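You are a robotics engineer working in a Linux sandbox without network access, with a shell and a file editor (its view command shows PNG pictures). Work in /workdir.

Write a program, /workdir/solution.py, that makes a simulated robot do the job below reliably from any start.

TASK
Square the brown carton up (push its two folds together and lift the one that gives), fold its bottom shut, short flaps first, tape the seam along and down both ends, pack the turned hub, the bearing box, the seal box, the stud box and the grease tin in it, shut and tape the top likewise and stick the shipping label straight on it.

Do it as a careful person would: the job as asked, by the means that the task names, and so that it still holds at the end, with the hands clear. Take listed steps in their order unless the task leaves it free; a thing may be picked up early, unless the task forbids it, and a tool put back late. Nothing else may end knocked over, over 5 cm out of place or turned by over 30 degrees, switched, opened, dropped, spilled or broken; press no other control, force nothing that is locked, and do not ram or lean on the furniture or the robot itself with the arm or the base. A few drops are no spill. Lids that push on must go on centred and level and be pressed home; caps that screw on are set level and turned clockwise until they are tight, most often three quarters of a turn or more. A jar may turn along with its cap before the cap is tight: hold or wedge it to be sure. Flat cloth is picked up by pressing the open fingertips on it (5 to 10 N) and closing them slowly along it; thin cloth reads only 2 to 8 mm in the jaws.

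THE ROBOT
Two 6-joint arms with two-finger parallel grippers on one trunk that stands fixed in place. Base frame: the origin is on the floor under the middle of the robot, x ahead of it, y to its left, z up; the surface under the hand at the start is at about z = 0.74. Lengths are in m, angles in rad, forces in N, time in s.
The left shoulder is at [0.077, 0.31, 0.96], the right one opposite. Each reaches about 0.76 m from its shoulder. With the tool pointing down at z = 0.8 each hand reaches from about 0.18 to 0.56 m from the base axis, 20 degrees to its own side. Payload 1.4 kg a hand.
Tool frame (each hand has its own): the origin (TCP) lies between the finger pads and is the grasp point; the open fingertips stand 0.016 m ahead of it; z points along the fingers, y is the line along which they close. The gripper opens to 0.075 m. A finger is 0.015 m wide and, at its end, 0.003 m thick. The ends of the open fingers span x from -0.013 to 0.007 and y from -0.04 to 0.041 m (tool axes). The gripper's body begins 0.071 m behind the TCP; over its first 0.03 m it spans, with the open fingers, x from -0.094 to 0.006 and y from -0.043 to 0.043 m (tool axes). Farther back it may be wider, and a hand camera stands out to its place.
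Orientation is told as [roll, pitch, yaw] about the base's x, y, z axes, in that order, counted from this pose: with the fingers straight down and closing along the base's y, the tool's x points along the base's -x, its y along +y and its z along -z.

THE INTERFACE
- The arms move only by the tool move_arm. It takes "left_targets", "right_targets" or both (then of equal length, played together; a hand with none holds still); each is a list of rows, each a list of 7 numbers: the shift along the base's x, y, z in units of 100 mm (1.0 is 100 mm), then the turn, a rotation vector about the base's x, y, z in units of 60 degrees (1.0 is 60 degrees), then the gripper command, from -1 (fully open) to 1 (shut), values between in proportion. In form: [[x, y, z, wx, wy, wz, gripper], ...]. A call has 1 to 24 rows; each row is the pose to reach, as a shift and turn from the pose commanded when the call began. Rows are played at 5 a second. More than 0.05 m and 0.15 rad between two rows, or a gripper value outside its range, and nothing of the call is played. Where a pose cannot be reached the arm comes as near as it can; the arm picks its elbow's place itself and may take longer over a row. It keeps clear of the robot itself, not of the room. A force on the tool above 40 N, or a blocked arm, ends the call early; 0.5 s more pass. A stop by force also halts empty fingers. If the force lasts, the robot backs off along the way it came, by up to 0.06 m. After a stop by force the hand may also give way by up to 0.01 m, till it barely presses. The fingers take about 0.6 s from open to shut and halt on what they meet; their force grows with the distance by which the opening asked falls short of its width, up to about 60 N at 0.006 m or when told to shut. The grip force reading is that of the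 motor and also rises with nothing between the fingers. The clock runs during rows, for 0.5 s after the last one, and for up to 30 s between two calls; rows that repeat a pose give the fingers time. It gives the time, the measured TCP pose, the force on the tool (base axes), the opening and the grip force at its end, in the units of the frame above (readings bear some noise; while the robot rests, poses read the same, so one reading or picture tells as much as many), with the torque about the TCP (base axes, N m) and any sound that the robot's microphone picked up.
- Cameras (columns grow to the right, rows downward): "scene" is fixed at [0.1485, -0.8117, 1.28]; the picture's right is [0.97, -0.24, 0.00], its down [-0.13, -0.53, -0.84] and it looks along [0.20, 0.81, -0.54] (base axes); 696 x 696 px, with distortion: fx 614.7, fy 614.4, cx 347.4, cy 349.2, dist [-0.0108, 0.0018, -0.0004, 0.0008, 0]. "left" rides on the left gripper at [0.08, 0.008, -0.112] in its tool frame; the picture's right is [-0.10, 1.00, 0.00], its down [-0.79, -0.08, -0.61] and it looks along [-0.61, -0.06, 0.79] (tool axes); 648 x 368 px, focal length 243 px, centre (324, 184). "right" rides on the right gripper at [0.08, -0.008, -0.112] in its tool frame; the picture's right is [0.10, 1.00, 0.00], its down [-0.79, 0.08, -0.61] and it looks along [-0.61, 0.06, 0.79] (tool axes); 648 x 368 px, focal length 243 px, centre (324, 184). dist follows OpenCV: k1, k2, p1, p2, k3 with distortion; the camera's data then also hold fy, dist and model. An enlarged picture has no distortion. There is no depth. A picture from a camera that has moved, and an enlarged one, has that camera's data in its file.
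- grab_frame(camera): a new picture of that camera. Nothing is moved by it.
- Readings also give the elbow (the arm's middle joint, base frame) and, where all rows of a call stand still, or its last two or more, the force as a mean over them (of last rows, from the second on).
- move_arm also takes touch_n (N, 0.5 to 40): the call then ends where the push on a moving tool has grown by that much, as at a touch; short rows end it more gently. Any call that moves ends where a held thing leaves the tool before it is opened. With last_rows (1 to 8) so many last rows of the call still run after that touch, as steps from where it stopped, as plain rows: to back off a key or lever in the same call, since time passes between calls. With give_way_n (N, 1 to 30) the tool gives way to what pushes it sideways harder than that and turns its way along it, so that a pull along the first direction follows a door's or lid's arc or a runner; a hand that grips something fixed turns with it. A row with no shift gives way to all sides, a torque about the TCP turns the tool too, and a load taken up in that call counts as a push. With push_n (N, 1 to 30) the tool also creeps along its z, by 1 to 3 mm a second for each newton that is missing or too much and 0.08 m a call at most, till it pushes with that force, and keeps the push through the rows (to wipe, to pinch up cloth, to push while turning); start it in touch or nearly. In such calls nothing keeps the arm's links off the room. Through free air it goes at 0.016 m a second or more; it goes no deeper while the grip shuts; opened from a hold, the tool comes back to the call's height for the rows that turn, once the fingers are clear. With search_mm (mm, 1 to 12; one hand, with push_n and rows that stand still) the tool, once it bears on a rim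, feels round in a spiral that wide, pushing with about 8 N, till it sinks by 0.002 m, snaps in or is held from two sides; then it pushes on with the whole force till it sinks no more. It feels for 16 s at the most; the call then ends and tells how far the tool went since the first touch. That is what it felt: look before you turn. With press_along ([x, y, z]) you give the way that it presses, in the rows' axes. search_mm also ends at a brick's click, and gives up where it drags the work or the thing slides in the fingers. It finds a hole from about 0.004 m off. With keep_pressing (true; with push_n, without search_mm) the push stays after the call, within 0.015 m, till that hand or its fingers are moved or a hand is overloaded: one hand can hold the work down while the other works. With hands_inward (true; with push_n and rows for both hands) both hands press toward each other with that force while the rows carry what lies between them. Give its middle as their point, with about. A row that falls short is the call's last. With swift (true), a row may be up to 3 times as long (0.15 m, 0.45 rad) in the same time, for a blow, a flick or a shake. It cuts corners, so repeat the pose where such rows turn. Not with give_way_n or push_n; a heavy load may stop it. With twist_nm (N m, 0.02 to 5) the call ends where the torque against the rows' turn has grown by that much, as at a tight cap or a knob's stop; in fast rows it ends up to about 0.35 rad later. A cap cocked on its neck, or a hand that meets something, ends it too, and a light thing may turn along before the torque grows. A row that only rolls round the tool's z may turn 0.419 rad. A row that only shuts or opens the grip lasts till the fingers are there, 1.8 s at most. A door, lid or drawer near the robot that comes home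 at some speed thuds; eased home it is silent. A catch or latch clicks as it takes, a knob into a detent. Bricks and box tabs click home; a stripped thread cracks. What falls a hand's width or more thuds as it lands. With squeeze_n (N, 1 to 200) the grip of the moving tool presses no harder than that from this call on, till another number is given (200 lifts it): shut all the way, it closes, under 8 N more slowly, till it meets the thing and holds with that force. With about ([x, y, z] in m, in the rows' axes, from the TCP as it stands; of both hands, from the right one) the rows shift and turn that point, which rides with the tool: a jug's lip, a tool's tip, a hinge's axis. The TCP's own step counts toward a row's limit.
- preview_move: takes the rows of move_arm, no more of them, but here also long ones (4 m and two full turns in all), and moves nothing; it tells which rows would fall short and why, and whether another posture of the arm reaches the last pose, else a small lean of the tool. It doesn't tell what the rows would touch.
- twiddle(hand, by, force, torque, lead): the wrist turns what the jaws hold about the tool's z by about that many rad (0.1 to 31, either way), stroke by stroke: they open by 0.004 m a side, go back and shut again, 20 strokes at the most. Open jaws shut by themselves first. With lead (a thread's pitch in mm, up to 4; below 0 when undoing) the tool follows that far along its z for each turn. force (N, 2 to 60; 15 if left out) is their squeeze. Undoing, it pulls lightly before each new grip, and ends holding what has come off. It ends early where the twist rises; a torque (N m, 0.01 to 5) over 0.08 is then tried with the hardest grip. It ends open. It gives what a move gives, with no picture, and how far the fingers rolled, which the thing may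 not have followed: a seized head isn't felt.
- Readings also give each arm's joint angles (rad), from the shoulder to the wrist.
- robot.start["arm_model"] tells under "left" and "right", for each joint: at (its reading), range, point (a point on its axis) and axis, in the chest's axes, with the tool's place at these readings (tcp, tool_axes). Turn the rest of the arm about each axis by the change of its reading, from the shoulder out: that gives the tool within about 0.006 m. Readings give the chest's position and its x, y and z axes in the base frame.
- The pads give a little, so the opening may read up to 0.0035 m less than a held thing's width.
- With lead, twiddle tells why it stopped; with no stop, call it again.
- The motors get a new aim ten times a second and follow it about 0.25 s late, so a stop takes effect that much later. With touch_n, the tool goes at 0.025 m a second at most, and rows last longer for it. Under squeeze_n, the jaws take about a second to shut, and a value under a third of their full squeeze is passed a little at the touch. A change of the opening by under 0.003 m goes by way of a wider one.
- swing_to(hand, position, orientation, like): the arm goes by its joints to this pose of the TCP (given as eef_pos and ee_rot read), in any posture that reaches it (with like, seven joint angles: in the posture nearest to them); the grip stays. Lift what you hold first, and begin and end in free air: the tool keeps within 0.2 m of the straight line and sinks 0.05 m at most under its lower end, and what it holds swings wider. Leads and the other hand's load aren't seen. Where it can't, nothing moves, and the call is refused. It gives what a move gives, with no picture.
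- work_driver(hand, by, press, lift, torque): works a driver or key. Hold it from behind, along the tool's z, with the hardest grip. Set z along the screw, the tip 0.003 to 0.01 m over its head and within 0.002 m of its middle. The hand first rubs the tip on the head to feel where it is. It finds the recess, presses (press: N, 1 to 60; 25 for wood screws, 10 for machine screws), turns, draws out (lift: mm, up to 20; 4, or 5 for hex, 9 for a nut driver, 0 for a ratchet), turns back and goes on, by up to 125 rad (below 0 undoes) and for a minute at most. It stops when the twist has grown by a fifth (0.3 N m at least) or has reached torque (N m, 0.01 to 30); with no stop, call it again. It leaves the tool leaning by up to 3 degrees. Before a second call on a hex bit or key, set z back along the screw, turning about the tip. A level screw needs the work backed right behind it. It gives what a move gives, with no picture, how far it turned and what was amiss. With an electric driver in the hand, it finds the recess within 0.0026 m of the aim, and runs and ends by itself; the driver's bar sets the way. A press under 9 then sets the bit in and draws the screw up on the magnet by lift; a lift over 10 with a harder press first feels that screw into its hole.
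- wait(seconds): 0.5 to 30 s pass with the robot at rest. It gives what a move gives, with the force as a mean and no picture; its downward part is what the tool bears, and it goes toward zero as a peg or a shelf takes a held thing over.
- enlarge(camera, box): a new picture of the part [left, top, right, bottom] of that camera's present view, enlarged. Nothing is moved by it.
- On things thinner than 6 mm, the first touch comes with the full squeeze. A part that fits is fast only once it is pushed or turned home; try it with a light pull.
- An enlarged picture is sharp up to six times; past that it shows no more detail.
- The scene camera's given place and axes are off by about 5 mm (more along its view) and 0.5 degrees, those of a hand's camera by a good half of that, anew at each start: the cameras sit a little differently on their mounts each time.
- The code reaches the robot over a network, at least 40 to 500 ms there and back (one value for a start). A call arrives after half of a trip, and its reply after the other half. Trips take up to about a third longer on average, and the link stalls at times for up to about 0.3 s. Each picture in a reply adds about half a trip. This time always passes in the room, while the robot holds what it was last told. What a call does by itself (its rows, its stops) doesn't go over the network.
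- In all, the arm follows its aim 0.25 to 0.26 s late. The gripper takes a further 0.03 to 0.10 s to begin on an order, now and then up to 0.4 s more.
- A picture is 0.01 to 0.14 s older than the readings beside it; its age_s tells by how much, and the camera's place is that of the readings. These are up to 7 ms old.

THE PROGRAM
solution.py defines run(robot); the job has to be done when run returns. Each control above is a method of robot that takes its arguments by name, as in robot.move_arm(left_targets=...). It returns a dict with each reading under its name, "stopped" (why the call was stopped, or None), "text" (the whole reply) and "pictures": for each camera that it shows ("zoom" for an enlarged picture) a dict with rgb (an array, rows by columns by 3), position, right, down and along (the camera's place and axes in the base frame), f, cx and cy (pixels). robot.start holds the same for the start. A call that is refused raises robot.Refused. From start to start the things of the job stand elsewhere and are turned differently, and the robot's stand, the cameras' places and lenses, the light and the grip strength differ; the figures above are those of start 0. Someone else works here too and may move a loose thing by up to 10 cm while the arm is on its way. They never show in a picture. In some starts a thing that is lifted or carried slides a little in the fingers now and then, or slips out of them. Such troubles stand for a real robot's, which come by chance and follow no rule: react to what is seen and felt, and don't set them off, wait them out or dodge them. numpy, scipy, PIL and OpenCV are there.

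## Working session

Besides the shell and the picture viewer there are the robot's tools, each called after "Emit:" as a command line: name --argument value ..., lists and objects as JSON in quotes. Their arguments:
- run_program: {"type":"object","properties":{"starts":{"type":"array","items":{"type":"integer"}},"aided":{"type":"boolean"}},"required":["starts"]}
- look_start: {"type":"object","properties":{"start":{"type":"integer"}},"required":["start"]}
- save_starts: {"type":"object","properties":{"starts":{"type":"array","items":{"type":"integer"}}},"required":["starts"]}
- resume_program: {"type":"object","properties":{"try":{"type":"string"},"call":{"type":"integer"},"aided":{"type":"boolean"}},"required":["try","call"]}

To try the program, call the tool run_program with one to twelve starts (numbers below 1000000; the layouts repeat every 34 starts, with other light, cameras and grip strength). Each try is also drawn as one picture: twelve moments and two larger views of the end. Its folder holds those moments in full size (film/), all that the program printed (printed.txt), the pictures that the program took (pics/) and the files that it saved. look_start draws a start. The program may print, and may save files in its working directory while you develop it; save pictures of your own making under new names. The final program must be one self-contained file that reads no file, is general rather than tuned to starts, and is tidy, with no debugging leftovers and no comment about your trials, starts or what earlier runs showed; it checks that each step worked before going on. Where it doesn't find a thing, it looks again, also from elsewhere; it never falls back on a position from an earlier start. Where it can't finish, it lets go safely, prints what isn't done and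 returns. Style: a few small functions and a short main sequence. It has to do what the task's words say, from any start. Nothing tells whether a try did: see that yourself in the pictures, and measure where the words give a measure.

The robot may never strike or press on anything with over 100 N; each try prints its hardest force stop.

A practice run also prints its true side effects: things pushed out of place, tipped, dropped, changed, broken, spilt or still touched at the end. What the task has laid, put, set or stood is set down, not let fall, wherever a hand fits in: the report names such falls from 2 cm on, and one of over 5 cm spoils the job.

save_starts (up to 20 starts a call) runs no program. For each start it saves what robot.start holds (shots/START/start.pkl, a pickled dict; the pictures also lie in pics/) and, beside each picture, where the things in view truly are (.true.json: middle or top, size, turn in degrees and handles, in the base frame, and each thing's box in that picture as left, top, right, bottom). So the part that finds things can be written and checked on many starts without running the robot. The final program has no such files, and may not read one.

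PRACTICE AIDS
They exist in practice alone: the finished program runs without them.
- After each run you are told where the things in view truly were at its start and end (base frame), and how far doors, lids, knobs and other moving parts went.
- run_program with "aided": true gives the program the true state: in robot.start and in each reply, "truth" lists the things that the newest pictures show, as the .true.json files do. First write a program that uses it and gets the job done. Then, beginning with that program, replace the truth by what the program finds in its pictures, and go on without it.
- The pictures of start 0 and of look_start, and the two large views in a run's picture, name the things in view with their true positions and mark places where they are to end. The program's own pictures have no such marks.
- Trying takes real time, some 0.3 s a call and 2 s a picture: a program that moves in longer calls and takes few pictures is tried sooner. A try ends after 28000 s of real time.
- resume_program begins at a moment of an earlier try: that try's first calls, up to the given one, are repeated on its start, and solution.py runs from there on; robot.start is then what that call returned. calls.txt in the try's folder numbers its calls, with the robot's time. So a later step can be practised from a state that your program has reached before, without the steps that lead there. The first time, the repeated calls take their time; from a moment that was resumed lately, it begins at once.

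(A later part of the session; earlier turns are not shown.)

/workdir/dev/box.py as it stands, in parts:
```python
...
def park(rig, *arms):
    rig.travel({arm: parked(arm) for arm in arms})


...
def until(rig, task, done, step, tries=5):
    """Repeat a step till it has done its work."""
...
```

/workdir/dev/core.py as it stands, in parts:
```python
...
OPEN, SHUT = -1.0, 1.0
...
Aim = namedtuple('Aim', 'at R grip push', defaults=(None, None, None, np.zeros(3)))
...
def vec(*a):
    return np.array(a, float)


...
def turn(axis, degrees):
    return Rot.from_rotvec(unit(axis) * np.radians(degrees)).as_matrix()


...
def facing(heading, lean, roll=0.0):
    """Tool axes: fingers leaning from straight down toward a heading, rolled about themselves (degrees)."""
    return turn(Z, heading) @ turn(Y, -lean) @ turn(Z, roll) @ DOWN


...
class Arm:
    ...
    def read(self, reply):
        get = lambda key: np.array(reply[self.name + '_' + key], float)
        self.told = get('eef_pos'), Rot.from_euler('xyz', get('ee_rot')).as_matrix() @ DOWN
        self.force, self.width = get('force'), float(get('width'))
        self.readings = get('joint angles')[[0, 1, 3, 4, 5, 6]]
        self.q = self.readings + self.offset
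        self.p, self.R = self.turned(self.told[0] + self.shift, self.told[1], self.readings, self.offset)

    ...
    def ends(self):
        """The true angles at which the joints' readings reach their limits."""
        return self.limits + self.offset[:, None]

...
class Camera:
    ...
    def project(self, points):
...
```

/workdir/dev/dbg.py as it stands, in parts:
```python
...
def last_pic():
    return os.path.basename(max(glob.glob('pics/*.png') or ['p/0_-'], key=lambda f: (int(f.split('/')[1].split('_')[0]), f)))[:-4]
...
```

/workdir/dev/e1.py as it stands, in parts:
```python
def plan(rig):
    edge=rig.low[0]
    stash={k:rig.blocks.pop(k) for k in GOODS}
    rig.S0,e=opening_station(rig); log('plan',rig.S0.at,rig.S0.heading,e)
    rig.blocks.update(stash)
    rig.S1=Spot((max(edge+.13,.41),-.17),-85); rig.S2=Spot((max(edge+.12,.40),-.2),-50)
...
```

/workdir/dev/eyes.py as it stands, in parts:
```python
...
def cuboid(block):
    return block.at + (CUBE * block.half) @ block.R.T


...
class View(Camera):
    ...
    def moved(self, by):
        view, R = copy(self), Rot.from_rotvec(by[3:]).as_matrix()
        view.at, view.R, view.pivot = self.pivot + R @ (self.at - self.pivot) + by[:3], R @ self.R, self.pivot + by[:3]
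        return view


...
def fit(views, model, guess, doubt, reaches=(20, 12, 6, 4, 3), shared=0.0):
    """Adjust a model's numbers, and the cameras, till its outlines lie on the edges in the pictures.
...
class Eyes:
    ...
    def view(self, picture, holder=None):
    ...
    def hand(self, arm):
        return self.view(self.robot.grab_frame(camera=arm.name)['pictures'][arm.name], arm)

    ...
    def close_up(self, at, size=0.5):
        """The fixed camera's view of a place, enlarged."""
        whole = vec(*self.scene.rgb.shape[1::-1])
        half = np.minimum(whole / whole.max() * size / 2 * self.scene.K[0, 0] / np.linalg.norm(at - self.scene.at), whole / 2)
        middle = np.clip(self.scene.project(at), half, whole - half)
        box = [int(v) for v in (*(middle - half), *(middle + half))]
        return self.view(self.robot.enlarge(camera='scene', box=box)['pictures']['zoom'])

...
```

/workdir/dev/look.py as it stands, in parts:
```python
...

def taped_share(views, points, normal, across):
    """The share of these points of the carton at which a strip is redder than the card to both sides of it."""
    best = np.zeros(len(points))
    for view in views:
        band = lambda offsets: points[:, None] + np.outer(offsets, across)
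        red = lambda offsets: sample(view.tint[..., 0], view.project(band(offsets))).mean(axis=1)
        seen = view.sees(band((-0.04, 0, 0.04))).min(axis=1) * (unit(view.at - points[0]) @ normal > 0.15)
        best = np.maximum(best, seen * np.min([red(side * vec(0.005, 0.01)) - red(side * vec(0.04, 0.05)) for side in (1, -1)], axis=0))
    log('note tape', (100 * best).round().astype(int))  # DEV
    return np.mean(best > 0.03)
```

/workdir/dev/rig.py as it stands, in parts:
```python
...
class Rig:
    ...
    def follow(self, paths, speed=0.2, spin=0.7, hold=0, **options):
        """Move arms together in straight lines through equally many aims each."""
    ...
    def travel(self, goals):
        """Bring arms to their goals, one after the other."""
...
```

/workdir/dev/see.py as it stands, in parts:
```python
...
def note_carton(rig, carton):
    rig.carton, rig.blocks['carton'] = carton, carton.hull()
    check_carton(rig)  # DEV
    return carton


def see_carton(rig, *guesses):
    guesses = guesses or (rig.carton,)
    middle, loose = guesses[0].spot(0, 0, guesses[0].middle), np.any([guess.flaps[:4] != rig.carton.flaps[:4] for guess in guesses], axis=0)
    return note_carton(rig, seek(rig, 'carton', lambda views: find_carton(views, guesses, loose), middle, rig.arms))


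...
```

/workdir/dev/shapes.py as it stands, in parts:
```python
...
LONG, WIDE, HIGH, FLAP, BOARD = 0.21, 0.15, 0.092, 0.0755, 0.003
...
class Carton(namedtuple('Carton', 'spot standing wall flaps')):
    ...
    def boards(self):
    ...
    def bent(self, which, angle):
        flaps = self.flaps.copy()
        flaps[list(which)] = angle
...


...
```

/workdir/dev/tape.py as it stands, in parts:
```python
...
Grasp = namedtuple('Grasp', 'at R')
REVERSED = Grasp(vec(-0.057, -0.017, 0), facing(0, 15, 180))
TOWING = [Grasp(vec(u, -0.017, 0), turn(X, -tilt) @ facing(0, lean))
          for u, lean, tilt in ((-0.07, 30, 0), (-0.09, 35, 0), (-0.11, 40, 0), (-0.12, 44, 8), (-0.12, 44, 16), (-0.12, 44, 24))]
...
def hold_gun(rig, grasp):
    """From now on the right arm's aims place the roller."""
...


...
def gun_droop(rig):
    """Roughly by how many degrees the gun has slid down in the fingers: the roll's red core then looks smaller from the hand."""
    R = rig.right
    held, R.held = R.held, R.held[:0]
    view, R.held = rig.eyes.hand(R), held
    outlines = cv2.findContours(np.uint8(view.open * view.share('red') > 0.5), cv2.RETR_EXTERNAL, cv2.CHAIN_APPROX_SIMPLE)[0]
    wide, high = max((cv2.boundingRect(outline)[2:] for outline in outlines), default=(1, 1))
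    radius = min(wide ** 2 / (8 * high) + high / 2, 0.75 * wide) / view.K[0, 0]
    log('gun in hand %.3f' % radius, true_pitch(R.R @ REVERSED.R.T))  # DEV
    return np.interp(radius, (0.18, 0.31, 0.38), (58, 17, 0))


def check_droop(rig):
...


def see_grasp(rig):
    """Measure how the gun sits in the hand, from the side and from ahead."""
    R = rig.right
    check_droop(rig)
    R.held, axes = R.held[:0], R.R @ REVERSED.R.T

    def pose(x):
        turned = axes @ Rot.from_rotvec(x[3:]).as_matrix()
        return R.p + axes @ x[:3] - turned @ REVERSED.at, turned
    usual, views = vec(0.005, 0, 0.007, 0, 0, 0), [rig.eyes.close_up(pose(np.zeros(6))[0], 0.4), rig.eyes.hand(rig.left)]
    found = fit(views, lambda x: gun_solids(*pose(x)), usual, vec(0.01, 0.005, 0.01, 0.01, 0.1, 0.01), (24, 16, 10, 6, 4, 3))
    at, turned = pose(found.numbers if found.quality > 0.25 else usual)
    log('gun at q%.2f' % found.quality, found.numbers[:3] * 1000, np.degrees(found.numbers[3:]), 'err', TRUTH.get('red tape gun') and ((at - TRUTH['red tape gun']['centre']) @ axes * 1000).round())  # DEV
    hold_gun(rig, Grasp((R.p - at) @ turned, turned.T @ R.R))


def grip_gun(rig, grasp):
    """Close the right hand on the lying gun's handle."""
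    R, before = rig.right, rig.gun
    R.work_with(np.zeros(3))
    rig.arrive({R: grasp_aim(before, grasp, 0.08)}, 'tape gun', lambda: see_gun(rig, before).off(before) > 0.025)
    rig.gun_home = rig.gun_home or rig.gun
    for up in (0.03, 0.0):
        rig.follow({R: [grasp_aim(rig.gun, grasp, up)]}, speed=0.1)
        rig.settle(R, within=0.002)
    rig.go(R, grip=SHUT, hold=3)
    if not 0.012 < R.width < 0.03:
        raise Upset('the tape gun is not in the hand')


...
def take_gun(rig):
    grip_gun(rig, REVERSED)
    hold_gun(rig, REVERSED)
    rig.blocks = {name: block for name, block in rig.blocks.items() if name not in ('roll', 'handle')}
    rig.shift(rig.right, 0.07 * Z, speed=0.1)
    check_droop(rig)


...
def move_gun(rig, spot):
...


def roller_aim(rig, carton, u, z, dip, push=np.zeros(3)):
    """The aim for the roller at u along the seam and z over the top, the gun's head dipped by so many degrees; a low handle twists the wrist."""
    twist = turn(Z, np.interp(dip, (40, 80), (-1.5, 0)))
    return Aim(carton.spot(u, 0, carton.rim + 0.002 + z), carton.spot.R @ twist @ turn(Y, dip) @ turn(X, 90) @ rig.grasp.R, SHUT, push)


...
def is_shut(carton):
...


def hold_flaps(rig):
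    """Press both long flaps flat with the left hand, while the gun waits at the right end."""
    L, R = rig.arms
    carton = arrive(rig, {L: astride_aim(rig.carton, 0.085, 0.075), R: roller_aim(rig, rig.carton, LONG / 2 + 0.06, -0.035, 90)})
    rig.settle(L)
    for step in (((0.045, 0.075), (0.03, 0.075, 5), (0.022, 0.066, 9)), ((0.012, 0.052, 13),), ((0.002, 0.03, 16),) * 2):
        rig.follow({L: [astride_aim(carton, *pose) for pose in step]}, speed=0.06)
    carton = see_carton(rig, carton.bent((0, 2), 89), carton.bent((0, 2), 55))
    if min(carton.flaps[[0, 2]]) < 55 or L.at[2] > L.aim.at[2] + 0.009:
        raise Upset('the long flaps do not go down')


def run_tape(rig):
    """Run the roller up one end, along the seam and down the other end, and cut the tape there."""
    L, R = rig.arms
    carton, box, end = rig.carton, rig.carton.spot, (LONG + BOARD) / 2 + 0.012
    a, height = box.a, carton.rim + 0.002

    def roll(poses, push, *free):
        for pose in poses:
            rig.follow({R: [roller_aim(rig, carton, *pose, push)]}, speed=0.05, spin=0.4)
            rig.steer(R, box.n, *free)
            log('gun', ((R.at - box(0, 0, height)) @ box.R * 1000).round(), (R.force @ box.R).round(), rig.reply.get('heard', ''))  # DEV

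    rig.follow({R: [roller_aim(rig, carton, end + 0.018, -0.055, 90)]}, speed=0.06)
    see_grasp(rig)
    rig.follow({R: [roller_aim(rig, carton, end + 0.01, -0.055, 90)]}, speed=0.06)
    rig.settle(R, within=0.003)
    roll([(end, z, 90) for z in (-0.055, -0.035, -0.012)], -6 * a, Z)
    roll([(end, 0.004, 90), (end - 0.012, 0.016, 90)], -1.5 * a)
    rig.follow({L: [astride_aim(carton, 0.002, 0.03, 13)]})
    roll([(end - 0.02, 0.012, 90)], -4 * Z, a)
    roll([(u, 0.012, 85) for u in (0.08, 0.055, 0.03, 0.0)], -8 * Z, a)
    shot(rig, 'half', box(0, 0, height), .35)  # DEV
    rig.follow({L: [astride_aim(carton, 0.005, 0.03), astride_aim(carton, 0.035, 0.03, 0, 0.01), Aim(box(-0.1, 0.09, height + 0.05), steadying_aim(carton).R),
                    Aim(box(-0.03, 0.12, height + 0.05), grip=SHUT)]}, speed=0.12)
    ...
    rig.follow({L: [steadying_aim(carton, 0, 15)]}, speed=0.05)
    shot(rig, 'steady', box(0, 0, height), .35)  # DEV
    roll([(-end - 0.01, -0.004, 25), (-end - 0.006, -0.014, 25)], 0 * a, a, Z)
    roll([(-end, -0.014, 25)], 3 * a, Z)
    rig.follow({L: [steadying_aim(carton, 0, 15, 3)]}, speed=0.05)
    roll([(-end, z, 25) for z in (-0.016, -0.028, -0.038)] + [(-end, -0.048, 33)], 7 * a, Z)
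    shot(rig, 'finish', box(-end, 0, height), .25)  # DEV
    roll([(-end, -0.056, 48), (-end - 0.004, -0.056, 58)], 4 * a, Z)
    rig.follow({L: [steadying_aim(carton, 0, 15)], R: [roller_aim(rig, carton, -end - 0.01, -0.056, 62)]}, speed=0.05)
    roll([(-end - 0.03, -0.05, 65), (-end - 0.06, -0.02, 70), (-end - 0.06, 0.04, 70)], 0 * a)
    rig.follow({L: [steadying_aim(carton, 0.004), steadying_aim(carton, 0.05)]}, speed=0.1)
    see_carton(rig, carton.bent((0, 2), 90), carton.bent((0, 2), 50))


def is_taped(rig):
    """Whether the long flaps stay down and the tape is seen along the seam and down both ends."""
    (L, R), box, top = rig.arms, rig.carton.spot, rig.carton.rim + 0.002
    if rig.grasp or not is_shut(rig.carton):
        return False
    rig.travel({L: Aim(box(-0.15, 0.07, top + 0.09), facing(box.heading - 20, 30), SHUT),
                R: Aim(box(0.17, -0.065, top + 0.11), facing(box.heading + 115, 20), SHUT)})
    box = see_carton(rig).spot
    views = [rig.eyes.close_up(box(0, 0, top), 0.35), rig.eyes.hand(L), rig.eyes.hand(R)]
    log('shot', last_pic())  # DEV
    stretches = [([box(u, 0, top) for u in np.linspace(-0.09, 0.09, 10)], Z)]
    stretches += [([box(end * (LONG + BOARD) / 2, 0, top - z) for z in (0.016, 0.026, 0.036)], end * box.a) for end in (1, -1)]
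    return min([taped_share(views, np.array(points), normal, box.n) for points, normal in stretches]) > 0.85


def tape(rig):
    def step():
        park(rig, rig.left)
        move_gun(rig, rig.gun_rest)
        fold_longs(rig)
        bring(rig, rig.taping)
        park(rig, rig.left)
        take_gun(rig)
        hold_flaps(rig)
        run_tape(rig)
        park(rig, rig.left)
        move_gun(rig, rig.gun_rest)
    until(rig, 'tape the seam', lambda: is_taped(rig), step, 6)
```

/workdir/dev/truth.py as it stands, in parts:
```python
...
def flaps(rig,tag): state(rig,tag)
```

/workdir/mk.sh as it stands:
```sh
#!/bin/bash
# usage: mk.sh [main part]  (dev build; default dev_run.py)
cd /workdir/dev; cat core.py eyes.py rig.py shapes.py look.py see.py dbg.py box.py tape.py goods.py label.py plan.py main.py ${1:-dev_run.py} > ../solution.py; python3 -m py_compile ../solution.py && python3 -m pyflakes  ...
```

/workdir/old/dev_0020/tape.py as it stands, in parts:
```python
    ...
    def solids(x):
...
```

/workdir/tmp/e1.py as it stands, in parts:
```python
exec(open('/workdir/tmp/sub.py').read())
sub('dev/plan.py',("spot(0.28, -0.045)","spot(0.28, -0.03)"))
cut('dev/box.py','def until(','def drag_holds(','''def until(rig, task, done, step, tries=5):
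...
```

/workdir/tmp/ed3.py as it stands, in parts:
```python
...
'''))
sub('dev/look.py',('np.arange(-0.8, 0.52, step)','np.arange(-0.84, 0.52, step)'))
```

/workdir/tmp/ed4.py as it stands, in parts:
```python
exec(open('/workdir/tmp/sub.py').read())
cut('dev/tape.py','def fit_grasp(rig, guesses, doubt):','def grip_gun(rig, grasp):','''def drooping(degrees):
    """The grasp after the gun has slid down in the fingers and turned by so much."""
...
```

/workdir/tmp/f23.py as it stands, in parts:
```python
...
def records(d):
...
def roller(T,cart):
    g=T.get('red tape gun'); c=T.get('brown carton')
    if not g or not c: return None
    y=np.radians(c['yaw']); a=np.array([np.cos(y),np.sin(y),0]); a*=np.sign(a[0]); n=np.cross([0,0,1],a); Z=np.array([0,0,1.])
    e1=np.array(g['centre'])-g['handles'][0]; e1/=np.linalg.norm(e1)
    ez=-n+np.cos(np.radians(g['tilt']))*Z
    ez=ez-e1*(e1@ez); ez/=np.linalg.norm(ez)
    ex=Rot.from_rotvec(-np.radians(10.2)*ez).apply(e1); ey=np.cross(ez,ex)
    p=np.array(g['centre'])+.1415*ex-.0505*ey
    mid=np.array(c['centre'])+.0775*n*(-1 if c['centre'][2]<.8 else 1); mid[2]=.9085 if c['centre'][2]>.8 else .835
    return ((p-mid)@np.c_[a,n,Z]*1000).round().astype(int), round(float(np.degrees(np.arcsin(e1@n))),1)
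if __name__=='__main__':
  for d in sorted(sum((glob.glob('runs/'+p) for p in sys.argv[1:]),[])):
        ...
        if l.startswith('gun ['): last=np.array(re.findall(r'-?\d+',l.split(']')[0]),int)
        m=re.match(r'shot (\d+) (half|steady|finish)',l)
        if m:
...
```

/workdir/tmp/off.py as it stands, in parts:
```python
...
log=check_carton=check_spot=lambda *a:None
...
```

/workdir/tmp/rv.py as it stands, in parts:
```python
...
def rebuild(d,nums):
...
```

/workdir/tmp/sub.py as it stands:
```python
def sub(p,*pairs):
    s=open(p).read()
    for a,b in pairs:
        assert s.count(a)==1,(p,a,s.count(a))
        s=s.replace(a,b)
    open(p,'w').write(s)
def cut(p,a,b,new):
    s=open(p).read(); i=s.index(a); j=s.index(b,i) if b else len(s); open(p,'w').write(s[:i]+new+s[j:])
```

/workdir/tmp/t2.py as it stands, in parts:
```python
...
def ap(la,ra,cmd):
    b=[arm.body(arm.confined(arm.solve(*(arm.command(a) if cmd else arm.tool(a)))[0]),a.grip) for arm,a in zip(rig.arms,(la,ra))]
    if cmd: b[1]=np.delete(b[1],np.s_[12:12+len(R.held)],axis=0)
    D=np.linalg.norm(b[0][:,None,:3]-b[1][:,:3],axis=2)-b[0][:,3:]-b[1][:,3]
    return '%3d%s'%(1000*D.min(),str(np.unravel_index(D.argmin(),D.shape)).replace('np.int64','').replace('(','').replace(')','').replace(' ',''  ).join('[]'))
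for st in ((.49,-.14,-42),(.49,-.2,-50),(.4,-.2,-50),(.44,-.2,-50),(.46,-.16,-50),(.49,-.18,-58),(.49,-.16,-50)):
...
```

```bash
cd /workdir && cat > tmp/e.py <<'E'
exec(open('/workdir/tmp/sub.py').read())
sub('dev/look.py',
('''def taped_share(''','''def aligned(view, solids):
    """The view from a camera that is set right by the outline of known solids."""
    view.doubt = 4 * view.doubt
    return view.moved(fit([view], lambda _: solids, vec(0), vec(1), (24, 16, 10, 6, 4, 3)).moves[0])


def taped_share('''))
cut('dev/tape.py','def is_taped(rig):','def tape(rig):','''def is_taped(rig):
    """Whether the tape is seen along the seam and down both ends."""
    (L, R), box, top = rig.arms, rig.carton.spot, rig.carton.rim + 0.002
    rig.travel({L: Aim(box(-0.15, 0.07, top + 0.09), facing(box.heading - 20, 30), SHUT),
                R: Aim(box(0.17, -0.065, top + 0.11), facing(box.heading + 115, 20), SHUT)})
    shut = see_carton(rig, *(rig.carton.bent((0, 2), angle) for angle in (90, 50))).bent((0, 2), 90)
    views = [aligned(view, shut.solids()) for view in (rig.eyes.close_up(box(0, 0, top), 0.35), rig.eyes.hand(L), rig.eyes.hand(R))]
    log('shot', last_pic())  # DEV
    box = shut.spot
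    stretches = [([box(u, 0, top) for u in np.linspace(-0.09, 0.09, 10)], Z)]
    stretches += [([box(end * (LONG + BOARD) / 2, 0, top - z) for z in (0.016, 0.026, 0.036)], end * box.a) for end in (1, -1)]
    taped = min([taped_share(views, np.array(points), normal, box.n) for points, normal in stretches]) > 0.85
    if taped:
        note_carton(rig, shut)
    return taped


''')
E
python3 tmp/e.py; grep -n "is_shut" dev/*.py; ./mk.sh; cat tmp/vis.py | head -5; cat tmp/off.py | head -12; cat > tmp/f27.py <<'E'
exec(open('/workdir/tmp/rv.py').read())
import re,sys
for d in sorted(sum((glob.glob('runs/'+p) for p in sys.argv[1:]),[])):
    L=open(d+'/trace.txt').read().split('\n')
    for i,l in enumerate(L):
        m=re.match(r'shot (\d+)_right$',l)
        if m and L[i+1].startswith('note tape ['):
            k=int(m[1]); rig,views,c,T=rebuild(d,[k-2,k-1,k])
            if len(views)!=3: continue
            shut=c.bent((0,2),90); box,top=c.spot,c.rim+.002
            views=[aligned(v,shut.solids()) for v in views]
            out=[]; log=lambda *a: out.append(' '.join(map(str,a[1])))
            st=[([box(u, 0, top) for u in np.linspace(-0.09, 0.09, 10)], Z)]+[([box(end * (LONG + BOARD) / 2, 0, top - z) for z in (0.016, 0.026, 0.036)], end * box.a) for end in (1, -1)]
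            for p,n in st: taped_share(views,np.array(p),n,box.n)
            old=[re.findall(r'-?\d+',x) for x in L[i+1:i+4]]
            print(d[5:8],d[14:],k,'top',min(map(int,old[0])),min(map(int,out[0].split())),'| R',*old[1],'>',out[1],'| L',*old[2],'>',out[2])
E
OMP_NUM_THREADS=1 python3 tmp/f27.py '067_*' '065_*'
```

```text
dev/tape.py:159:def is_shut(carton):
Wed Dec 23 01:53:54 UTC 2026
import sys,pickle,os,json,time,glob
for f in ('core','eyes','rig','shapes','look','see'): exec(open('/workdir/dev/%s.py'%f).read())
np.set_printoptions(precision=3,suppress=True,linewidth=200)
def draw(view,solids,reach=3,k=2):
    im=cv2.resize(view.rgb[:,:,::-1],None,fx=k,fy=k,interpolation=cv2.INTER_CUBIC)
import sys,pickle,os,json,time,glob
for f in ('core','eyes','rig','shapes','look','see')+tuple(os.environ.get('PARTS','box tape goods label plan').split()): exec(open('/workdir/dev/%s.py'%f).read())
np.set_printoptions(precision=3,suppress=True,linewidth=200)
log=check_carton=check_spot=lambda *a:None
def wrap(d,p): return (d+p/2)%p-p/2
EDGES=[.22,.22,.37,.32,.27,.32,.32,.27,.32,.22,.27,.27,.27,.22,.22,.32,.22,.32,.27,.22,.32,.22,.32,.27,.32,.32,.27,.27,.32,.32,.32,.27,.27,.27]
import re,collections
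KNOWN={}
for _d in sorted(glob.glob('/workdir/runs/0[5-9]*_start*')):
    try: _m=re.findall(r'^table \[(.*)\] \[(.*)\]',open(_d+'/trace.txt').read(),re.M)
    except OSError: continue
    if _m: KNOWN[int(_d.split('start')[1])%34]=[float(x) for x in (_m[-1][0]+' '+_m[-1][1]).split()]
065 204 370 top 22 22 | R 14 15 15 > 16 17 17 | L 22 22 22 > 23 23 21
065 211 381 top 22 21 | R 16 16 17 > 16 16 16 | L 22 0 0 > 23 2 1
065 211 475 top 22 22 | R 15 14 16 > 14 14 15 | L 23 0 0 > 23 6 1
065 229 426 top 22 22 | R 17 16 15 > 15 16 15 | L 23 20 20 > 23 21 21
065 229 907 top 22 22 | R 17 18 17 > 18 17 17 | L 20 18 19 > 21 19 17
067 210 547 top 21 22 | R 16 17 17 > 14 16 16 | L 0 0 0 > 0 0 0
067 210 687 top 21 21 | R 15 17 18 > 15 16 15 | L 19 0 1 > 24 13 0
067 210 786 top 22 21 | R 17 17 17 > 14 15 15 | L 16 1 1 > 24 13 0
067 221 397 top 18 18 | R 15 14 14 > 14 15 14 | L 0 0 0 > 0 0 0
067 221 543 top 17 18 | R 13 13 13 > 12 13 13 | L 0 0 0 > 0 0 0
067 230 366 top 18 21 | R 0 2 4 > 12 16 16 | L 23 23 22 > 24 22 22
067 230 472 top 20 22 | R 0 3 4 > 8 10 12 | L 23 22 21 > 23 21 22
067 230 501 top 19 22 | R 0 1 3 > 11 14 14 | L 22 21 22 > 23 22 22
067 230 601 top 19 21 | R 0 0 3 > 9 12 13 | L 22 22 21 > 22 22 22
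067 230 702 top 18 21 | R 0 0 2 > 9 12 13 | L 22 21 22 > 21 21 22
067 233 376 top 21 22 | R 16 16 16 > 13 16 16 | L 21 21 17 > 21 22 20
067 234 360 top 22 22 | R 16 16 16 > 14 16 15 | L 23 21 18 > 22 21 21
067 234 847 top 21 21 | R 15 16 16 > 16 15 16 | L 10 8 7 > 13 11 8
067 235 450 top 20 20 | R 16 16 15 > 14 16 16 | L 23 21 21 > 23 23 22
067 235 950 top 21 9 | R 17 17 18 > 0 18 18 | L 0 0 18 > 1 0 0
067 235 1047 top 20 19 | R 18 18 19 > 0 18 18 | L 0 0 20 > 0 0 1
067 235 1146 top 20 19 | R 19 17 18 > 4 18 17 | L 0 0 17 > 0 0 0
067 235 1335 top 20 20 | R 18 17 17 > 12 18 18 | L 0 0 17 > 0 0 0
067 235 1434 top 19 19 | R 3 17 17 > 0 17 17 | L 21 20 19 > 21 21 19
067 236 392 top 21 22 | R 15 15 16 > 15 15 16 | L 0 0 0 > 0 0 0
067 236 492 top 21 22 | R 15 14 15 > 13 14 15 | L 0 0 0 > 0 0 0
067 236 597 top 21 21 | R 14 14 15 > 14 14 14 | L 0 0 0 > 0 0 0
067 236 695 top 21 21 | R 14 14 15 > 14 14 15 | L 0 0 0 > 0 0 0
067 236 883 top 22 21 | R 14 14 15 > 12 13 14 | L 0 0 0 > 0 0 0
067 237 384 top 22 22 | R 16 15 16 > 12 15 14 | L 20 18 18 > 21 20 16
067 237 884 top 22 22 | R 18 17 17 > 18 18 17 | L 16 14 14 > 15 13 13
```

```bash
cd /workdir && cat > tmp/f26.py <<'E'
exec(open('/workdir/tmp/rv.py').read())
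rows=[]
for d,k in eval(sys.argv[1]):
    rig,views,c,T=rebuild('runs/'+d,[k-2,k-1,k]); c=c.bent((0,2),90)
    box,top=c.spot,c.rim+.002
    ims=[]
    for v in views[1:]:
        v=aligned(v,c.solids())
        im=cv2.resize((v.rgb[:,:,::-1]*(0.6+0.4*v.open[...,None])).astype(np.uint8),None,fx=2,fy=2)
        for end in (1,-1):
            for z in (0.016,.026,.036):
                for o in (-.05,-.04,-.01,.01,.04,.05):
                    p=v.project(box(end*(LONG+BOARD)/2,o,top-z))*2+.5
                    cv2.circle(im,tuple(int(x) for x in p),1,(0,255,0),-1)
        for b in c.boards():
            for p in v.project(cuboid(b))*2+.5: cv2.circle(im,tuple(int(x) for x in p),1,(255,0,255),-1)
        ims.append(im)
    rows.append(np.hstack([ims[0][:520,300:900],ims[1][:520,650:1296]]))
cv2.imwrite('tmp/m1.png',np.vstack(rows))
E
OMP_NUM_THREADS=1 python3 tmp/f26.py "[('067_start235',950),('067_start210',687)]"
```

```text
(no output)
```

View /workdir/tmp/m1.png

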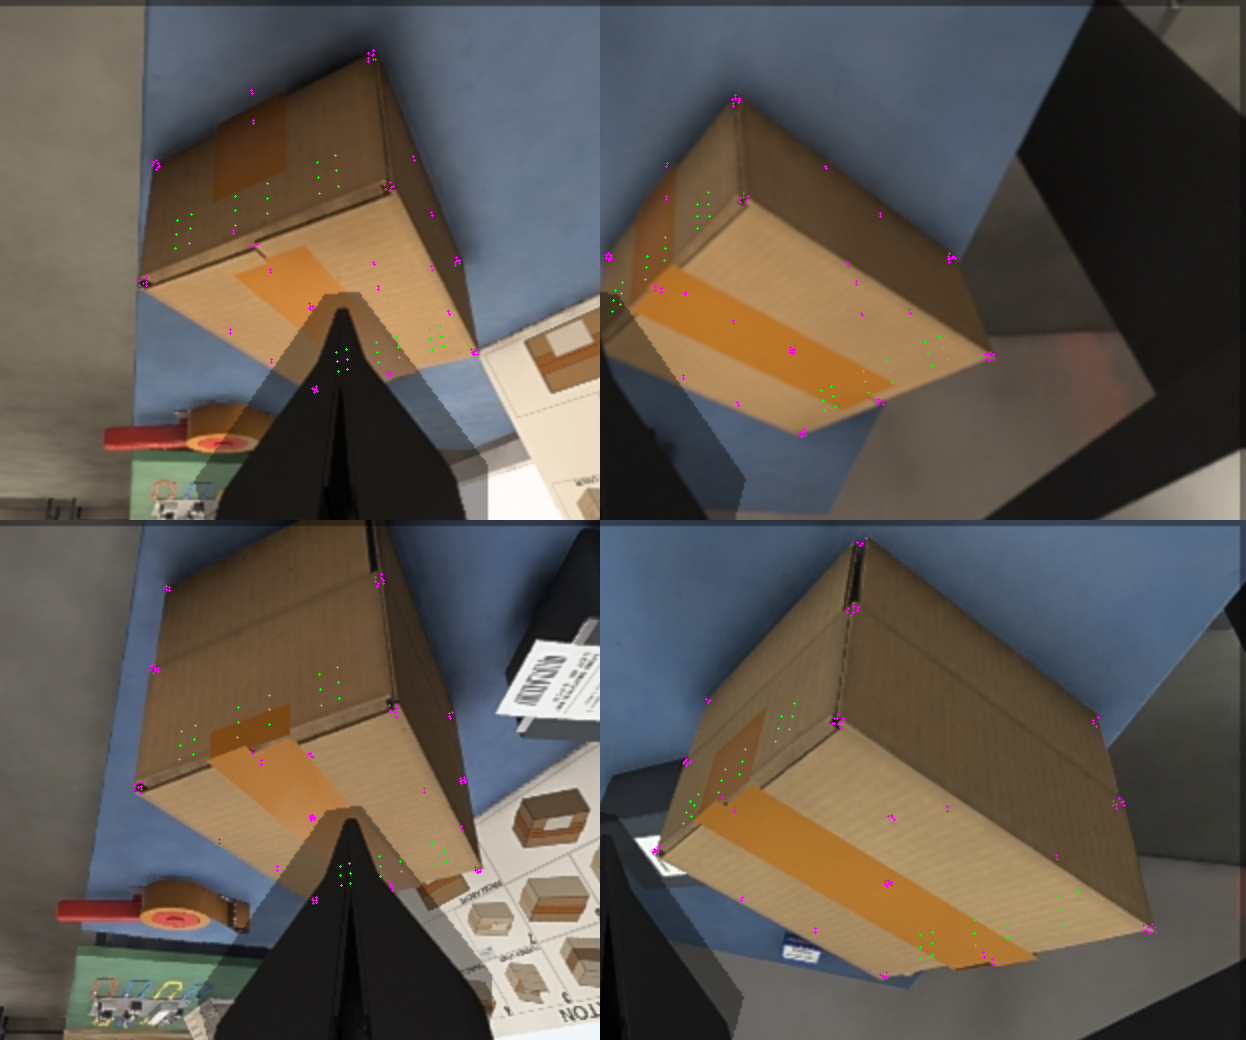

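```bash
cd /workdir && cat > tmp/f28.py <<'E'
exec(open('/workdir/tmp/f23.py').read().split("if __name__")[0])
rows=[]
for d in sorted(sum((glob.glob('runs/'+p) for p in sys.argv[1:]),[])):
    R=records(d); lines=open(d+'/trace.txt').read().split('\n'); ptr=0; cur=None; last=None; step=''
    for l in lines:
        if l.startswith('====='): step=l.split()[1]
        if l.startswith('gun in hand'): pitch=l.split()[-1]; size=l.split()[3]
        if l.startswith('gun at'):
            nums=[float(x) for x in re.findall(r'-?\d+\.?\d*',l[l.index('['):l.index('err')])]
            q=float(l.split()[2][1:])
            dz=(nums[2]-7-np.radians(nums[4])*198.5-np.radians(nums[3])*33.5)*(q>.25)
            cur=dict(d=d[5:8]+'_'+d[14:],step=step,dz=dz,pitch=pitch,size=size); rows.append(cur)
        if l.startswith('gun ['): last=np.array(re.findall(r'-?\d+',l.split(']')[0]),int)
        m=re.match(r'shot (\d+) (half|steady|finish)',l)
        if m:
            for j in range(ptr,len(R)):
                if R[j][0].startswith(m[1]) and R[j][0].endswith('zoom') and R[j][3] and R[j][-1].get('red tape gun') and abs(R[j][-1]['red tape gun']['tilt']-90)<15 and R[j][-1]['red tape gun']['centre'][2]>.8:
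                    r=roller(R[j][-1],R[j][-2])
                    if r and (len(R[j][0].split('_')[0])==3 or np.abs(r[0]-last).max()<25): cur[m[2]]=(r[0][1],last[1],r[1]); ptr=j+1; break
A=[]
for r in rows:
    if all(k in r for k in('half','steady','finish')):
        v=[r[k][0]-r['dz'] for k in('half','steady','finish')]
        print(r['d'],r['step'][-1],r['pitch'],r['size'],'fixed',np.round(v),'believed',[r[k][1] for k in('half','steady','finish')],'yaw',[r[k][2] for k in('half','steady','finish')])
        if abs(float(r['pitch'][1:]))<2.5: A.append(v)
print(np.mean(A,0),np.std(A,0),len(A))
E
python3 tmp/f28.py '067_*' '065_*' 2>&1 | sed 's/np.int64//g'
```

```text
Traceback (most recent call last):
  File "/workdir/tmp/f28.py", line 11, in <module>
    dz=(nums[2]-7-np.radians(nums[4])*198.5-np.radians(nums[3])*33.5)*(q>.25)
                             ~~~~^^^
IndexError: list index out of range
```

```bash
cd /workdir && python3 tmp/f28.py '067_*' 2>&1 | sed 's/np.int64//g'
```

```text
067_210 e T0.5 0.424 fixed [-5. -2.  5.] believed [(0), (-3), (2)] yaw [-0.4, -2.9, -1.1]
067_210 e T0.2 0.417 fixed [-5.  3.  6.] believed [(1), (1), (2)] yaw [-0.1, -1.5, -0.2]
067_210 e T0.5 0.426 fixed [-6. -2.  2.] believed [(0), (0), (3)] yaw [1.0, -0.1, 1.1]
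067_221 e T0.5 0.418 fixed [ 1.  3. 10.] believed [(1), (-3), (1)] yaw [0.5, -0.5, 0.7]
067_221 e T0.9 0.444 fixed [-2.  5.  9.] believed [(1), (2), (1)] yaw [2.6, 2.2, 3.7]
067_230 e T1.3 0.444 fixed [-8. -3.  1.] believed [(0), (-1), (2)] yaw [-0.9, 0.2, -0.8]
067_230 e T0.8 0.418 fixed [-4.  7.  9.] believed [(0), (1), (3)] yaw [-3.0, -2.3, -4.3]
067_230 e T1.1 0.430 fixed [-5.  1.  9.] believed [(0), (1), (2)] yaw [-3.3, -3.1, -2.9]
067_230 e T2.2 0.406 fixed [ 3. 17. 18.] believed [(0), (5), (4)] yaw [-2.4, -3.1, -6.8]
067_233 e T-0.2 0.433 fixed [-3.  3.  6.] believed [(1), (2), (3)] yaw [0.5, -0.7, -0.5]
067_233 2 T0.2 0.444 fixed [ 3.  7. 11.] believed [(1), (3), (4)] yaw [0.0, -1.2, -0.3]
067_233 2 T0.1 0.446 fixed [-0.  4.  6.] believed [(1), (1), (3)] yaw [-0.1, -0.7, -1.0]
067_233 2 T0.0 0.445 fixed [-2.  4.  8.] believed [(-1), (4), (3)] yaw [0.6, 0.3, 1.6]
067_233 2 T0.7 0.451 fixed [-0.  5.  7.] believed [(-1), (2), (2)] yaw [1.0, 0.7, 0.8]
067_233 2 T0.5 0.450 fixed [1. 5. 6.] believed [(0), (3), (2)] yaw [0.6, -0.5, -0.5]
067_234 e T0.9 0.426 fixed [-4.  7.  9.] believed [(-1), (0), (0)] yaw [-1.7, -2.1, -1.1]
067_234 2 T0.4 0.448 fixed [-3.  0.  5.] believed [(0), (1), (0)] yaw [-1.3, -1.2, 1.4]
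067_235 e T-0.1 0.428 fixed [-6.  3.  8.] believed [(-1), (1), (2)] yaw [-0.0, 0.4, 0.6]
067_235 2 T-0.3 0.417 fixed [2. 5. 8.] believed [(1), (1), (2)] yaw [2.3, 1.9, 3.7]
067_235 2 T-0.1 0.419 fixed [0. 4. 7.] believed [(0), (1), (-1)] yaw [2.1, 2.1, 4.7]
067_235 2 T0.2 0.414 fixed [ 7. 12. 16.] believed [(1), (4), (3)] yaw [3.2, 2.8, 4.9]
067_235 2 T0.3 0.413 fixed [ 1.  8. 10.] believed [(-1), (3), (1)] yaw [2.9, 3.1, 5.2]
067_235 2 T0.1 0.420 fixed [3. 6. 6.] believed [(0), (2), (0)] yaw [2.2, 2.1, 2.8]
067_236 e T0.5 0.428 fixed [-5.  3.  8.] believed [(-1), (0), (2)] yaw [2.3, 1.2, 2.4]
067_236 e T0.2 0.416 fixed [-2.  7.  9.] believed [(1), (0), (1)] yaw [2.0, 1.4, 2.1]
067_236 e T0.4 0.415 fixed [-2.  9. 10.] believed [(-1), (3), (2)] yaw [1.1, 0.7, 2.2]
067_236 e T0.9 0.410 fixed [-3.  9. 11.] believed [(-1), (0), (1)] yaw [1.5, 1.5, 2.1]
067_236 e T0.4 0.408 fixed [-3.  6.  8.] believed [(-1), (1), (2)] yaw [1.4, 0.8, 1.8]
067_237 e T-0.1 0.426 fixed [-4.  1.  3.] believed [(0), (1), (1)] yaw [-1.8, -1.6, -0.9]
067_237 2 T0.1 0.412 fixed [-1.  6.  3.] believed [(0), (3), (1)] yaw [-0.1, 0.1, 0.5]
[-1.71707008  4.78292992  7.81626326] [3.37971902 4.10412294 3.54681512] 30
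```

```bash
cd /workdir && cat > tmp/e.py <<'E'
exec(open('/workdir/tmp/sub.py').read())
cut('dev/tape.py','def see_grasp(rig):','def grip_gun(','')
cut('dev/tape.py','def is_shut(','def hold_flaps(','')
sub('dev/tape.py',
("TOWING = [","LIFTED = Grasp(REVERSED.at - (0.008, 0, 0.007), REVERSED.R)\nTOWING = ["),
("""    grip_gun(rig, REVERSED)
    hold_gun(rig, REVERSED)""","""    grip_gun(rig, REVERSED)
    hold_gun(rig, LIFTED)"""),
("""a low handle twists the wrist.\"\"\"
    twist = turn(Z, np.interp(dip, (40, 80), (-1.5, 0)))
    return Aim(carton.spot(u, 0, carton.rim""","""a low handle twists the wrist.\"\"\"
    twist, aside = turn(Z, np.interp(dip, (40, 80), (-1.5, 0))), np.interp(dip, (25, 85), (-0.007, 0.001))
    return Aim(carton.spot(u, aside, carton.rim"""),
("def run_tape(rig):","def run_tape(rig, aside):"),
("""    carton, box, end = rig.carton, rig.carton.spot, (LONG + BOARD) / 2 + 0.012
    a, height = box.a, carton.rim + 0.002
""","""    carton, box, end = rig.carton, rig.carton.spot, (LONG + BOARD) / 2 + 0.012
    a, height, track = box.a, carton.rim + 0.002, carton._replace(spot=box.moved(0, aside))
"""),
("rig.follow({R: [roller_aim(rig, carton, *pose, push)]}","rig.follow({R: [roller_aim(rig, track, *pose, push)]}"),
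("""    rig.follow({R: [roller_aim(rig, carton, end + 0.018, -0.055, 90)]}, speed=0.06)
    see_grasp(rig)
    rig.follow({R: [roller_aim(rig, carton, end + 0.01, -0.055, 90)]}, speed=0.06)
""","""    rig.follow({R: [roller_aim(rig, track, end + away, -0.055, 90) for away in (0.018, 0.01)]}, speed=0.06)
    check_droop(rig)
    log('gun at q0 [0 0 0] [0 0 0] err')  # DEV
"""),
("R: [roller_aim(rig, carton, -end - 0.01, -0.056, 62)]}","R: [roller_aim(rig, track, -end - 0.01, -0.056, 62)]}"),
("""    views = [aligned(view, shut.solids()) for view in (rig.eyes.close_up(box(0, 0, top), 0.35), rig.eyes.hand(L), rig.eyes.hand(R))]
""","""    views = [rig.eyes.close_up(box(0, 0, top), 0.35), rig.eyes.hand(L), rig.eyes.hand(R)]
    views += [aligned(view, shut.solids()) for view in views]
"""),
("""        run_tape(rig)
        park(rig, rig.left)
        move_gun(rig, rig.gun_rest)
    until(rig, 'tape the seam', lambda: is_taped(rig), step, 6)""","""        passes.append((0, 0, -0.01, 0.01)[len(passes) % 4])
        run_tape(rig, passes[-1])
        park(rig, rig.left)
        move_gun(rig, rig.gun_rest)
    passes = []
    until(rig, 'tape the seam', lambda: passes and not rig.grasp and is_taped(rig), step, 7)"""))
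sub('dev/plan.py',("hold_gun(rig, REVERSED)","hold_gun(rig, LIFTED)"))
E
python3 tmp/e.py; ./mk.sh; grep -n "long flaps do not go down" -B14 runs/067_start221/trace.txt | cut -c1-170 | head -60
```

```text
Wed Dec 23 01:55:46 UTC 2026
635-gun in hand 0.434 T0.3
636-R t944 at 510,-409,886 e 0,0,1 d 0,0,0 F -4,4,-5 w21.6 c26/5 
637-R t949 at 625,-258,871 e -1,2,-3 d 0,0,1 F 5,-2,-2 w21.6 c42/10 
638-L t951 at 436,-111,991 e -3,-1,-3 d 0,0,0 F -3,5,-3 w74.6 c5/1 
639-carton q 0.67
640-## 586 0.496,-0.155,-39 w88 [82 90 85 90] err 0,7,-1 bbf=90 fbf=90 lbf=90 lw=87 rbf=90
641-L t954 at 439,-112,995 e 0,-2,1 d 0,0,0 F -1,0,-1 w74.6 c3/1 
642-L t955 at 440,-112,995 e 1,-2,1 d 0,0,0 F -1,-1,1 w74.6 c1/1 
643-L t956 at 440,-111,995 e 1,0,0 d 0,0,0 F 2,-4,2 w74.6 c1/1 
644-L t960 at 425,-95,914 e -12,13,-17 d 3,4,0 F -2,3,7 w66.6 c46/7 
645-L t961 at 424,-96,913 e -13,12,-9 d 3,4,0 F -3,3,12 w53.1 c75/12 
646-L t962 at 426,-98,913 e -11,9,1 d 2,3,0 F -2,1,18 w30.9 c85/13 
647-carton q 0.63
648-## 595 0.501,-0.154,-38 w87 [61 90 55 90] err 1,4,-1 bbf=90 fbf=90 lbf=90 lw=87 rbf=90
649:note tape the seam the long flaps do not go down
--
894-R t1355 at 612,-673,830 e 1,2,-8 d 1,0,0 F 0,1,-5 w21.8 c30/7 
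895-gun in hand 0.420 T1.0
896-R t1361 at 505,-406,890 e 2,-1,-1 d 0,0,-1 F 5,-5,-3 w21.8 c26/5 
897-R t1366 at 614,-273,873 e 0,3,-2 d 1,0,0 F 4,-2,-2 w21.8 c41/11 
898-L t1370 at 440,-110,996 e 2,4,1 d 0,0,0 F 2,-3,2 w74.7 c10/1 
899-carton q 0.66
900-## 823 0.493,-0.164,-43 w88 [81 90 85 90] err 4,7,-0 bbf=90 fbf=90 lbf=90 lw=87 rbf=90
901-L t1372 at 436,-115,994 e -1,-1,0 d 0,0,0 F 0,1,0 w74.7 c8/1 
902-L t1376 at 423,-106,916 e -15,6,-16 d 3,3,0 F 2,-1,9 w66.3 c50/8 
903-L t1378 at 424,-105,913 e -14,7,-8 d 3,3,0 F -1,2,14 w52.6 c78/12 
904-L t1379 at 425,-107,913 e -13,5,1 d 2,2,0 F -2,1,16 w30.6 c87/13 
905-carton q 0.59
906-carton sought q 0.61
907-## 830 0.498,-0.165,-43 w85 [61 90 50 90] err 4,4,-0 bbf=90 fbf=90 lbf=90 lw=87 rbf=90
908:note tape the seam the long flaps do not go down
```

```bash
cd /workdir && cat > tmp/e.py <<'E'
exec(open('/workdir/tmp/sub.py').read())
sub('dev/tape.py',("""    carton = see_carton(rig, carton.bent((0, 2), 89), carton.bent((0, 2), 55))
    if min(carton.flaps[[0, 2]]) < 55 or""","""    carton = see_carton(rig, carton.bent((0, 2), 89), carton)
    if min(carton.flaps[[0, 2]]) < 55 or"""))
E
python3 tmp/e.py; grep -E '^(#|=====|note|move|grip|plan|table|down|gun)|reach|blocked|left the' runs/067_start206/trace.txt | cut -c1-190 | head -70; grep -E '^(#|=====|note|move|grip|plan|table|down)|reach|blocked|left the|force' runs/067_start210/trace.txt | cut -c1-170 | head -64
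```

```text
## 026 0.514,-0.291,-77 w2 [0 0 0 0] err 5,5,0 
# red tape 0.598,-0.558,33 err 7,-3,2
# shipping 0.637,0.015,-93 err 10,3,-2
table [ 0.37 -0.91] [0.826 0.4  ]
# stud box 0.551,0.027,90 err 5,-1,2
# seal box 0.527,0.151,15 err 6,2,0
# bearing  0.473,-0.031,53 err 7,1,-1
# grease t 0.436,0.198,-8 err 5,3,-0
# turned h 0.631,0.144,-5 err 6,2,0
===== room t=41.00 cpu 11 01:10:38
gun rest [ 0.47 -0.68  0.74] 20.0 0.12
gun tow -0.12 0.1
# red tape 0.597,-0.557,32 err 6,-2,1
# red tape 0.470,-0.675,23 err 2,-4,1
plan 0.52,-0.23,-110 e0.07 | 0.50,-0.17,-75 e0.06 | 0.47,-0.18,-42 e-0.01 |
move left bearing box 20 0.1
# bearing  0.472,-0.031,-35 err 6,1,1
grip bearing box 0.0515
grip sag [ 1.775 -0.532 -5.915]
down [ 0.105 -1.358 -1.754]
# bearing  0.422,0.101,-0 err 7,3,1
move slide left stud box [0.551 0.077 0.74 ] 25.0 0.07
# stud box 0.553,0.030,89 err 7,2,1
# stud box 0.561,0.070,89 err 8,3,1
move left stud box 46 0.06
# stud box 0.561,0.070,89 err 8,3,1
note move the stud box aside the left hand is held up
## 094 0.513,-0.290,-77 w2 [ 0  0  1 -1] err 4,5,0 
move left stud box 46 0.06
# stud box 0.560,0.067,88 err 7,0,0
note move the stud box aside the left hand is held up
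## 109 0.514,-0.290,-77 w2 [ 0  0  1 -1] err 3,5,0 
move left stud box 46 0.04
# stud box 0.560,0.067,88 err 7,0,0
note move the stud box aside the left hand is held up
## 123 0.514,-0.290,-77 w2 [ 0  0  1 -1] err 4,5,0 
move left stud box 46 0.04
# stud box 0.560,0.066,88 err 7,-1,-0
note move the stud box aside the left hand is held up
## 138 0.514,-0.290,-77 w2 [ 0  0  1 -1] err 4,5,0 
move left stud box 46 0.04
# stud box 0.560,0.066,88 err 7,-1,-0
note move the stud box aside the left hand is held up
## 152 0.514,-0.290,-77 w2 [ 0  0  1 -1] err 4,5,0 
note FAIL room Stuck('could not move the stud box aside') [('stow', 2091), ('until', 1273)]
## 026 0.470,-0.343,-62 w2 [0 0 0 0] err 6,0,-0 
# red tape 0.550,-0.613,4 err 4,-6,1
# shipping 0.610,-0.027,-69 err 4,-2,-1
table [ 0.322 -0.95 ] [0.774 0.34 ]
# stud box 0.388,-0.039,74 err 1,-4,4
# seal box 0.394,0.121,0 err 2,-3,0
# bearing  0.594,-0.164,-1 err 5,-3,1
# grease t 0.484,0.167,-10 err 3,-3,0
# turned h 0.478,0.062,-6 err 2,-4,-0
===== room t=41.00 cpu 11 01:11:49
# red tape 0.549,-0.614,3 err 3,-7,0
# red tape 0.426,-0.698,20 err 0,-8,-0
plan 0.51,-0.29,-120 e0.07 | 0.45,-0.17,-75 e0.06 | 0.46,-0.16,-42 e0.06 |
move left stud box 0 0.1
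# stud box 0.389,-0.043,70 err 2,-8,0
grip stud box 0.0414
grip sag [-1.052  0.893 -3.493]
L t81 at 390,-39,816 e 10,-259,-2 d 0,0,-109 F 0,1,0 w0.1 c259/107 stopped in row 2 (left hand): the held thing left the tool; the commanded pose is now the measured one
note move the stud box aside stopped in row 2 (left hand): the held thing left the tool; the commanded pose is now the measured one
## 068 0.469,-0.344,-62 w2 [ 0  0  0 -1] err 6,-1,-0 
move left stud box 0 0.1
# stud box 0.391,-0.043,64 err 2,-7,-8
grip stud box 0.0418
grip sag [-1.187  0.386 -5.143]
down [-0.873  0.121 -2.196]
# stud box 0.382,0.221,4 err 2,-5,4
move left turned hub 0 0.1
## 121 0.470,-0.343,-62 w2 [ 1  0  0 -1] err 6,1,-0 
# turned h 0.481,0.062,-8 err 5,-4,0
grip turned hub 0.0001
note move the turned hub aside the turned hub is not in the hand
## 137 0.469,-0.344,-62 w2 [ 0  0  1 -2] err 6,-1,-0 
move left turned hub 0 0.1
## 165 0.470,-0.343,-62 w2 [ 1  0  1 -2] err 6,1,-0 
# turned h 0.562,0.085,-7 err 6,-2,-0
note move the turned hub aside the turned hub has been moved
## 170 0.469,-0.344,-62 w2 [ 0  0  1 -2] err 6,-1,-0 
move left bearing box 52 0.08
# bearing  0.593,-0.169,0 err 4,-8,2
grip bearing box 0.0523
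L t222 at 592,-170,828 e 2,-2,4 d 0,-1,0 F 3,-2,0 w0.1 c26/5 stopped in row 3 (left hand): the held thing left the tool; the commanded pose is now the measured one
note move the bearing box aside stopped in row 3 (left hand): the held thing left the tool; the commanded pose is now the measured one
## 193 0.469,-0.343,-62 w2 [ 0  0  2 -2] err 5,0,-0 
move right bearing box 20 0.1
# bearing  0.599,-0.150,-12 err 5,-2,0
grip bearing box 0.0513
grip sag [-1.495 -1.143 -8.581]
down [0.533 0.538 4.623]
# bearing  0.403,0.020,52 err 2,-4,2
move left bearing box 0 0.1
# bearing  0.400,0.016,49 err -1,-8,-1
grip bearing box 0.0513
grip sag [-0.462  0.08  -4.934]
down [ 0.542 -0.194 -2.495]
# bearing  0.481,0.260,1 err 2,-6,-0
===== square t=282.00 cpu 32 01:15:46
## 241 0.466,-0.346,-62 w3 [ 2  1  2 -2] err 6,-5,0 
## 254 0.472,-0.359,-118 w3 [ 2  0  0 -1] err 5,5,-0 
## 260 0.470,-0.362,-119 w4 [ 2 -1  0 -1] err 9,5,-1 
## 273 0.478,-0.369,-123 w2 [ 2 -2  0  0]  
## 282 0.490,-0.354,-122 w4 [ 3 -2  1 -1] err 7,6,-1 
## 288 0.490,-0.354,-122 w4 [ 3 -1  1 -2] err 7,5,-1 
## 297 0.498,-0.361,-123 w3 [ 3 -1  0 -1]  
## 307 0.498,-0.362,-123 w12 [ 2 -1 -1 -1] err 8,5,-0 lw=10
```

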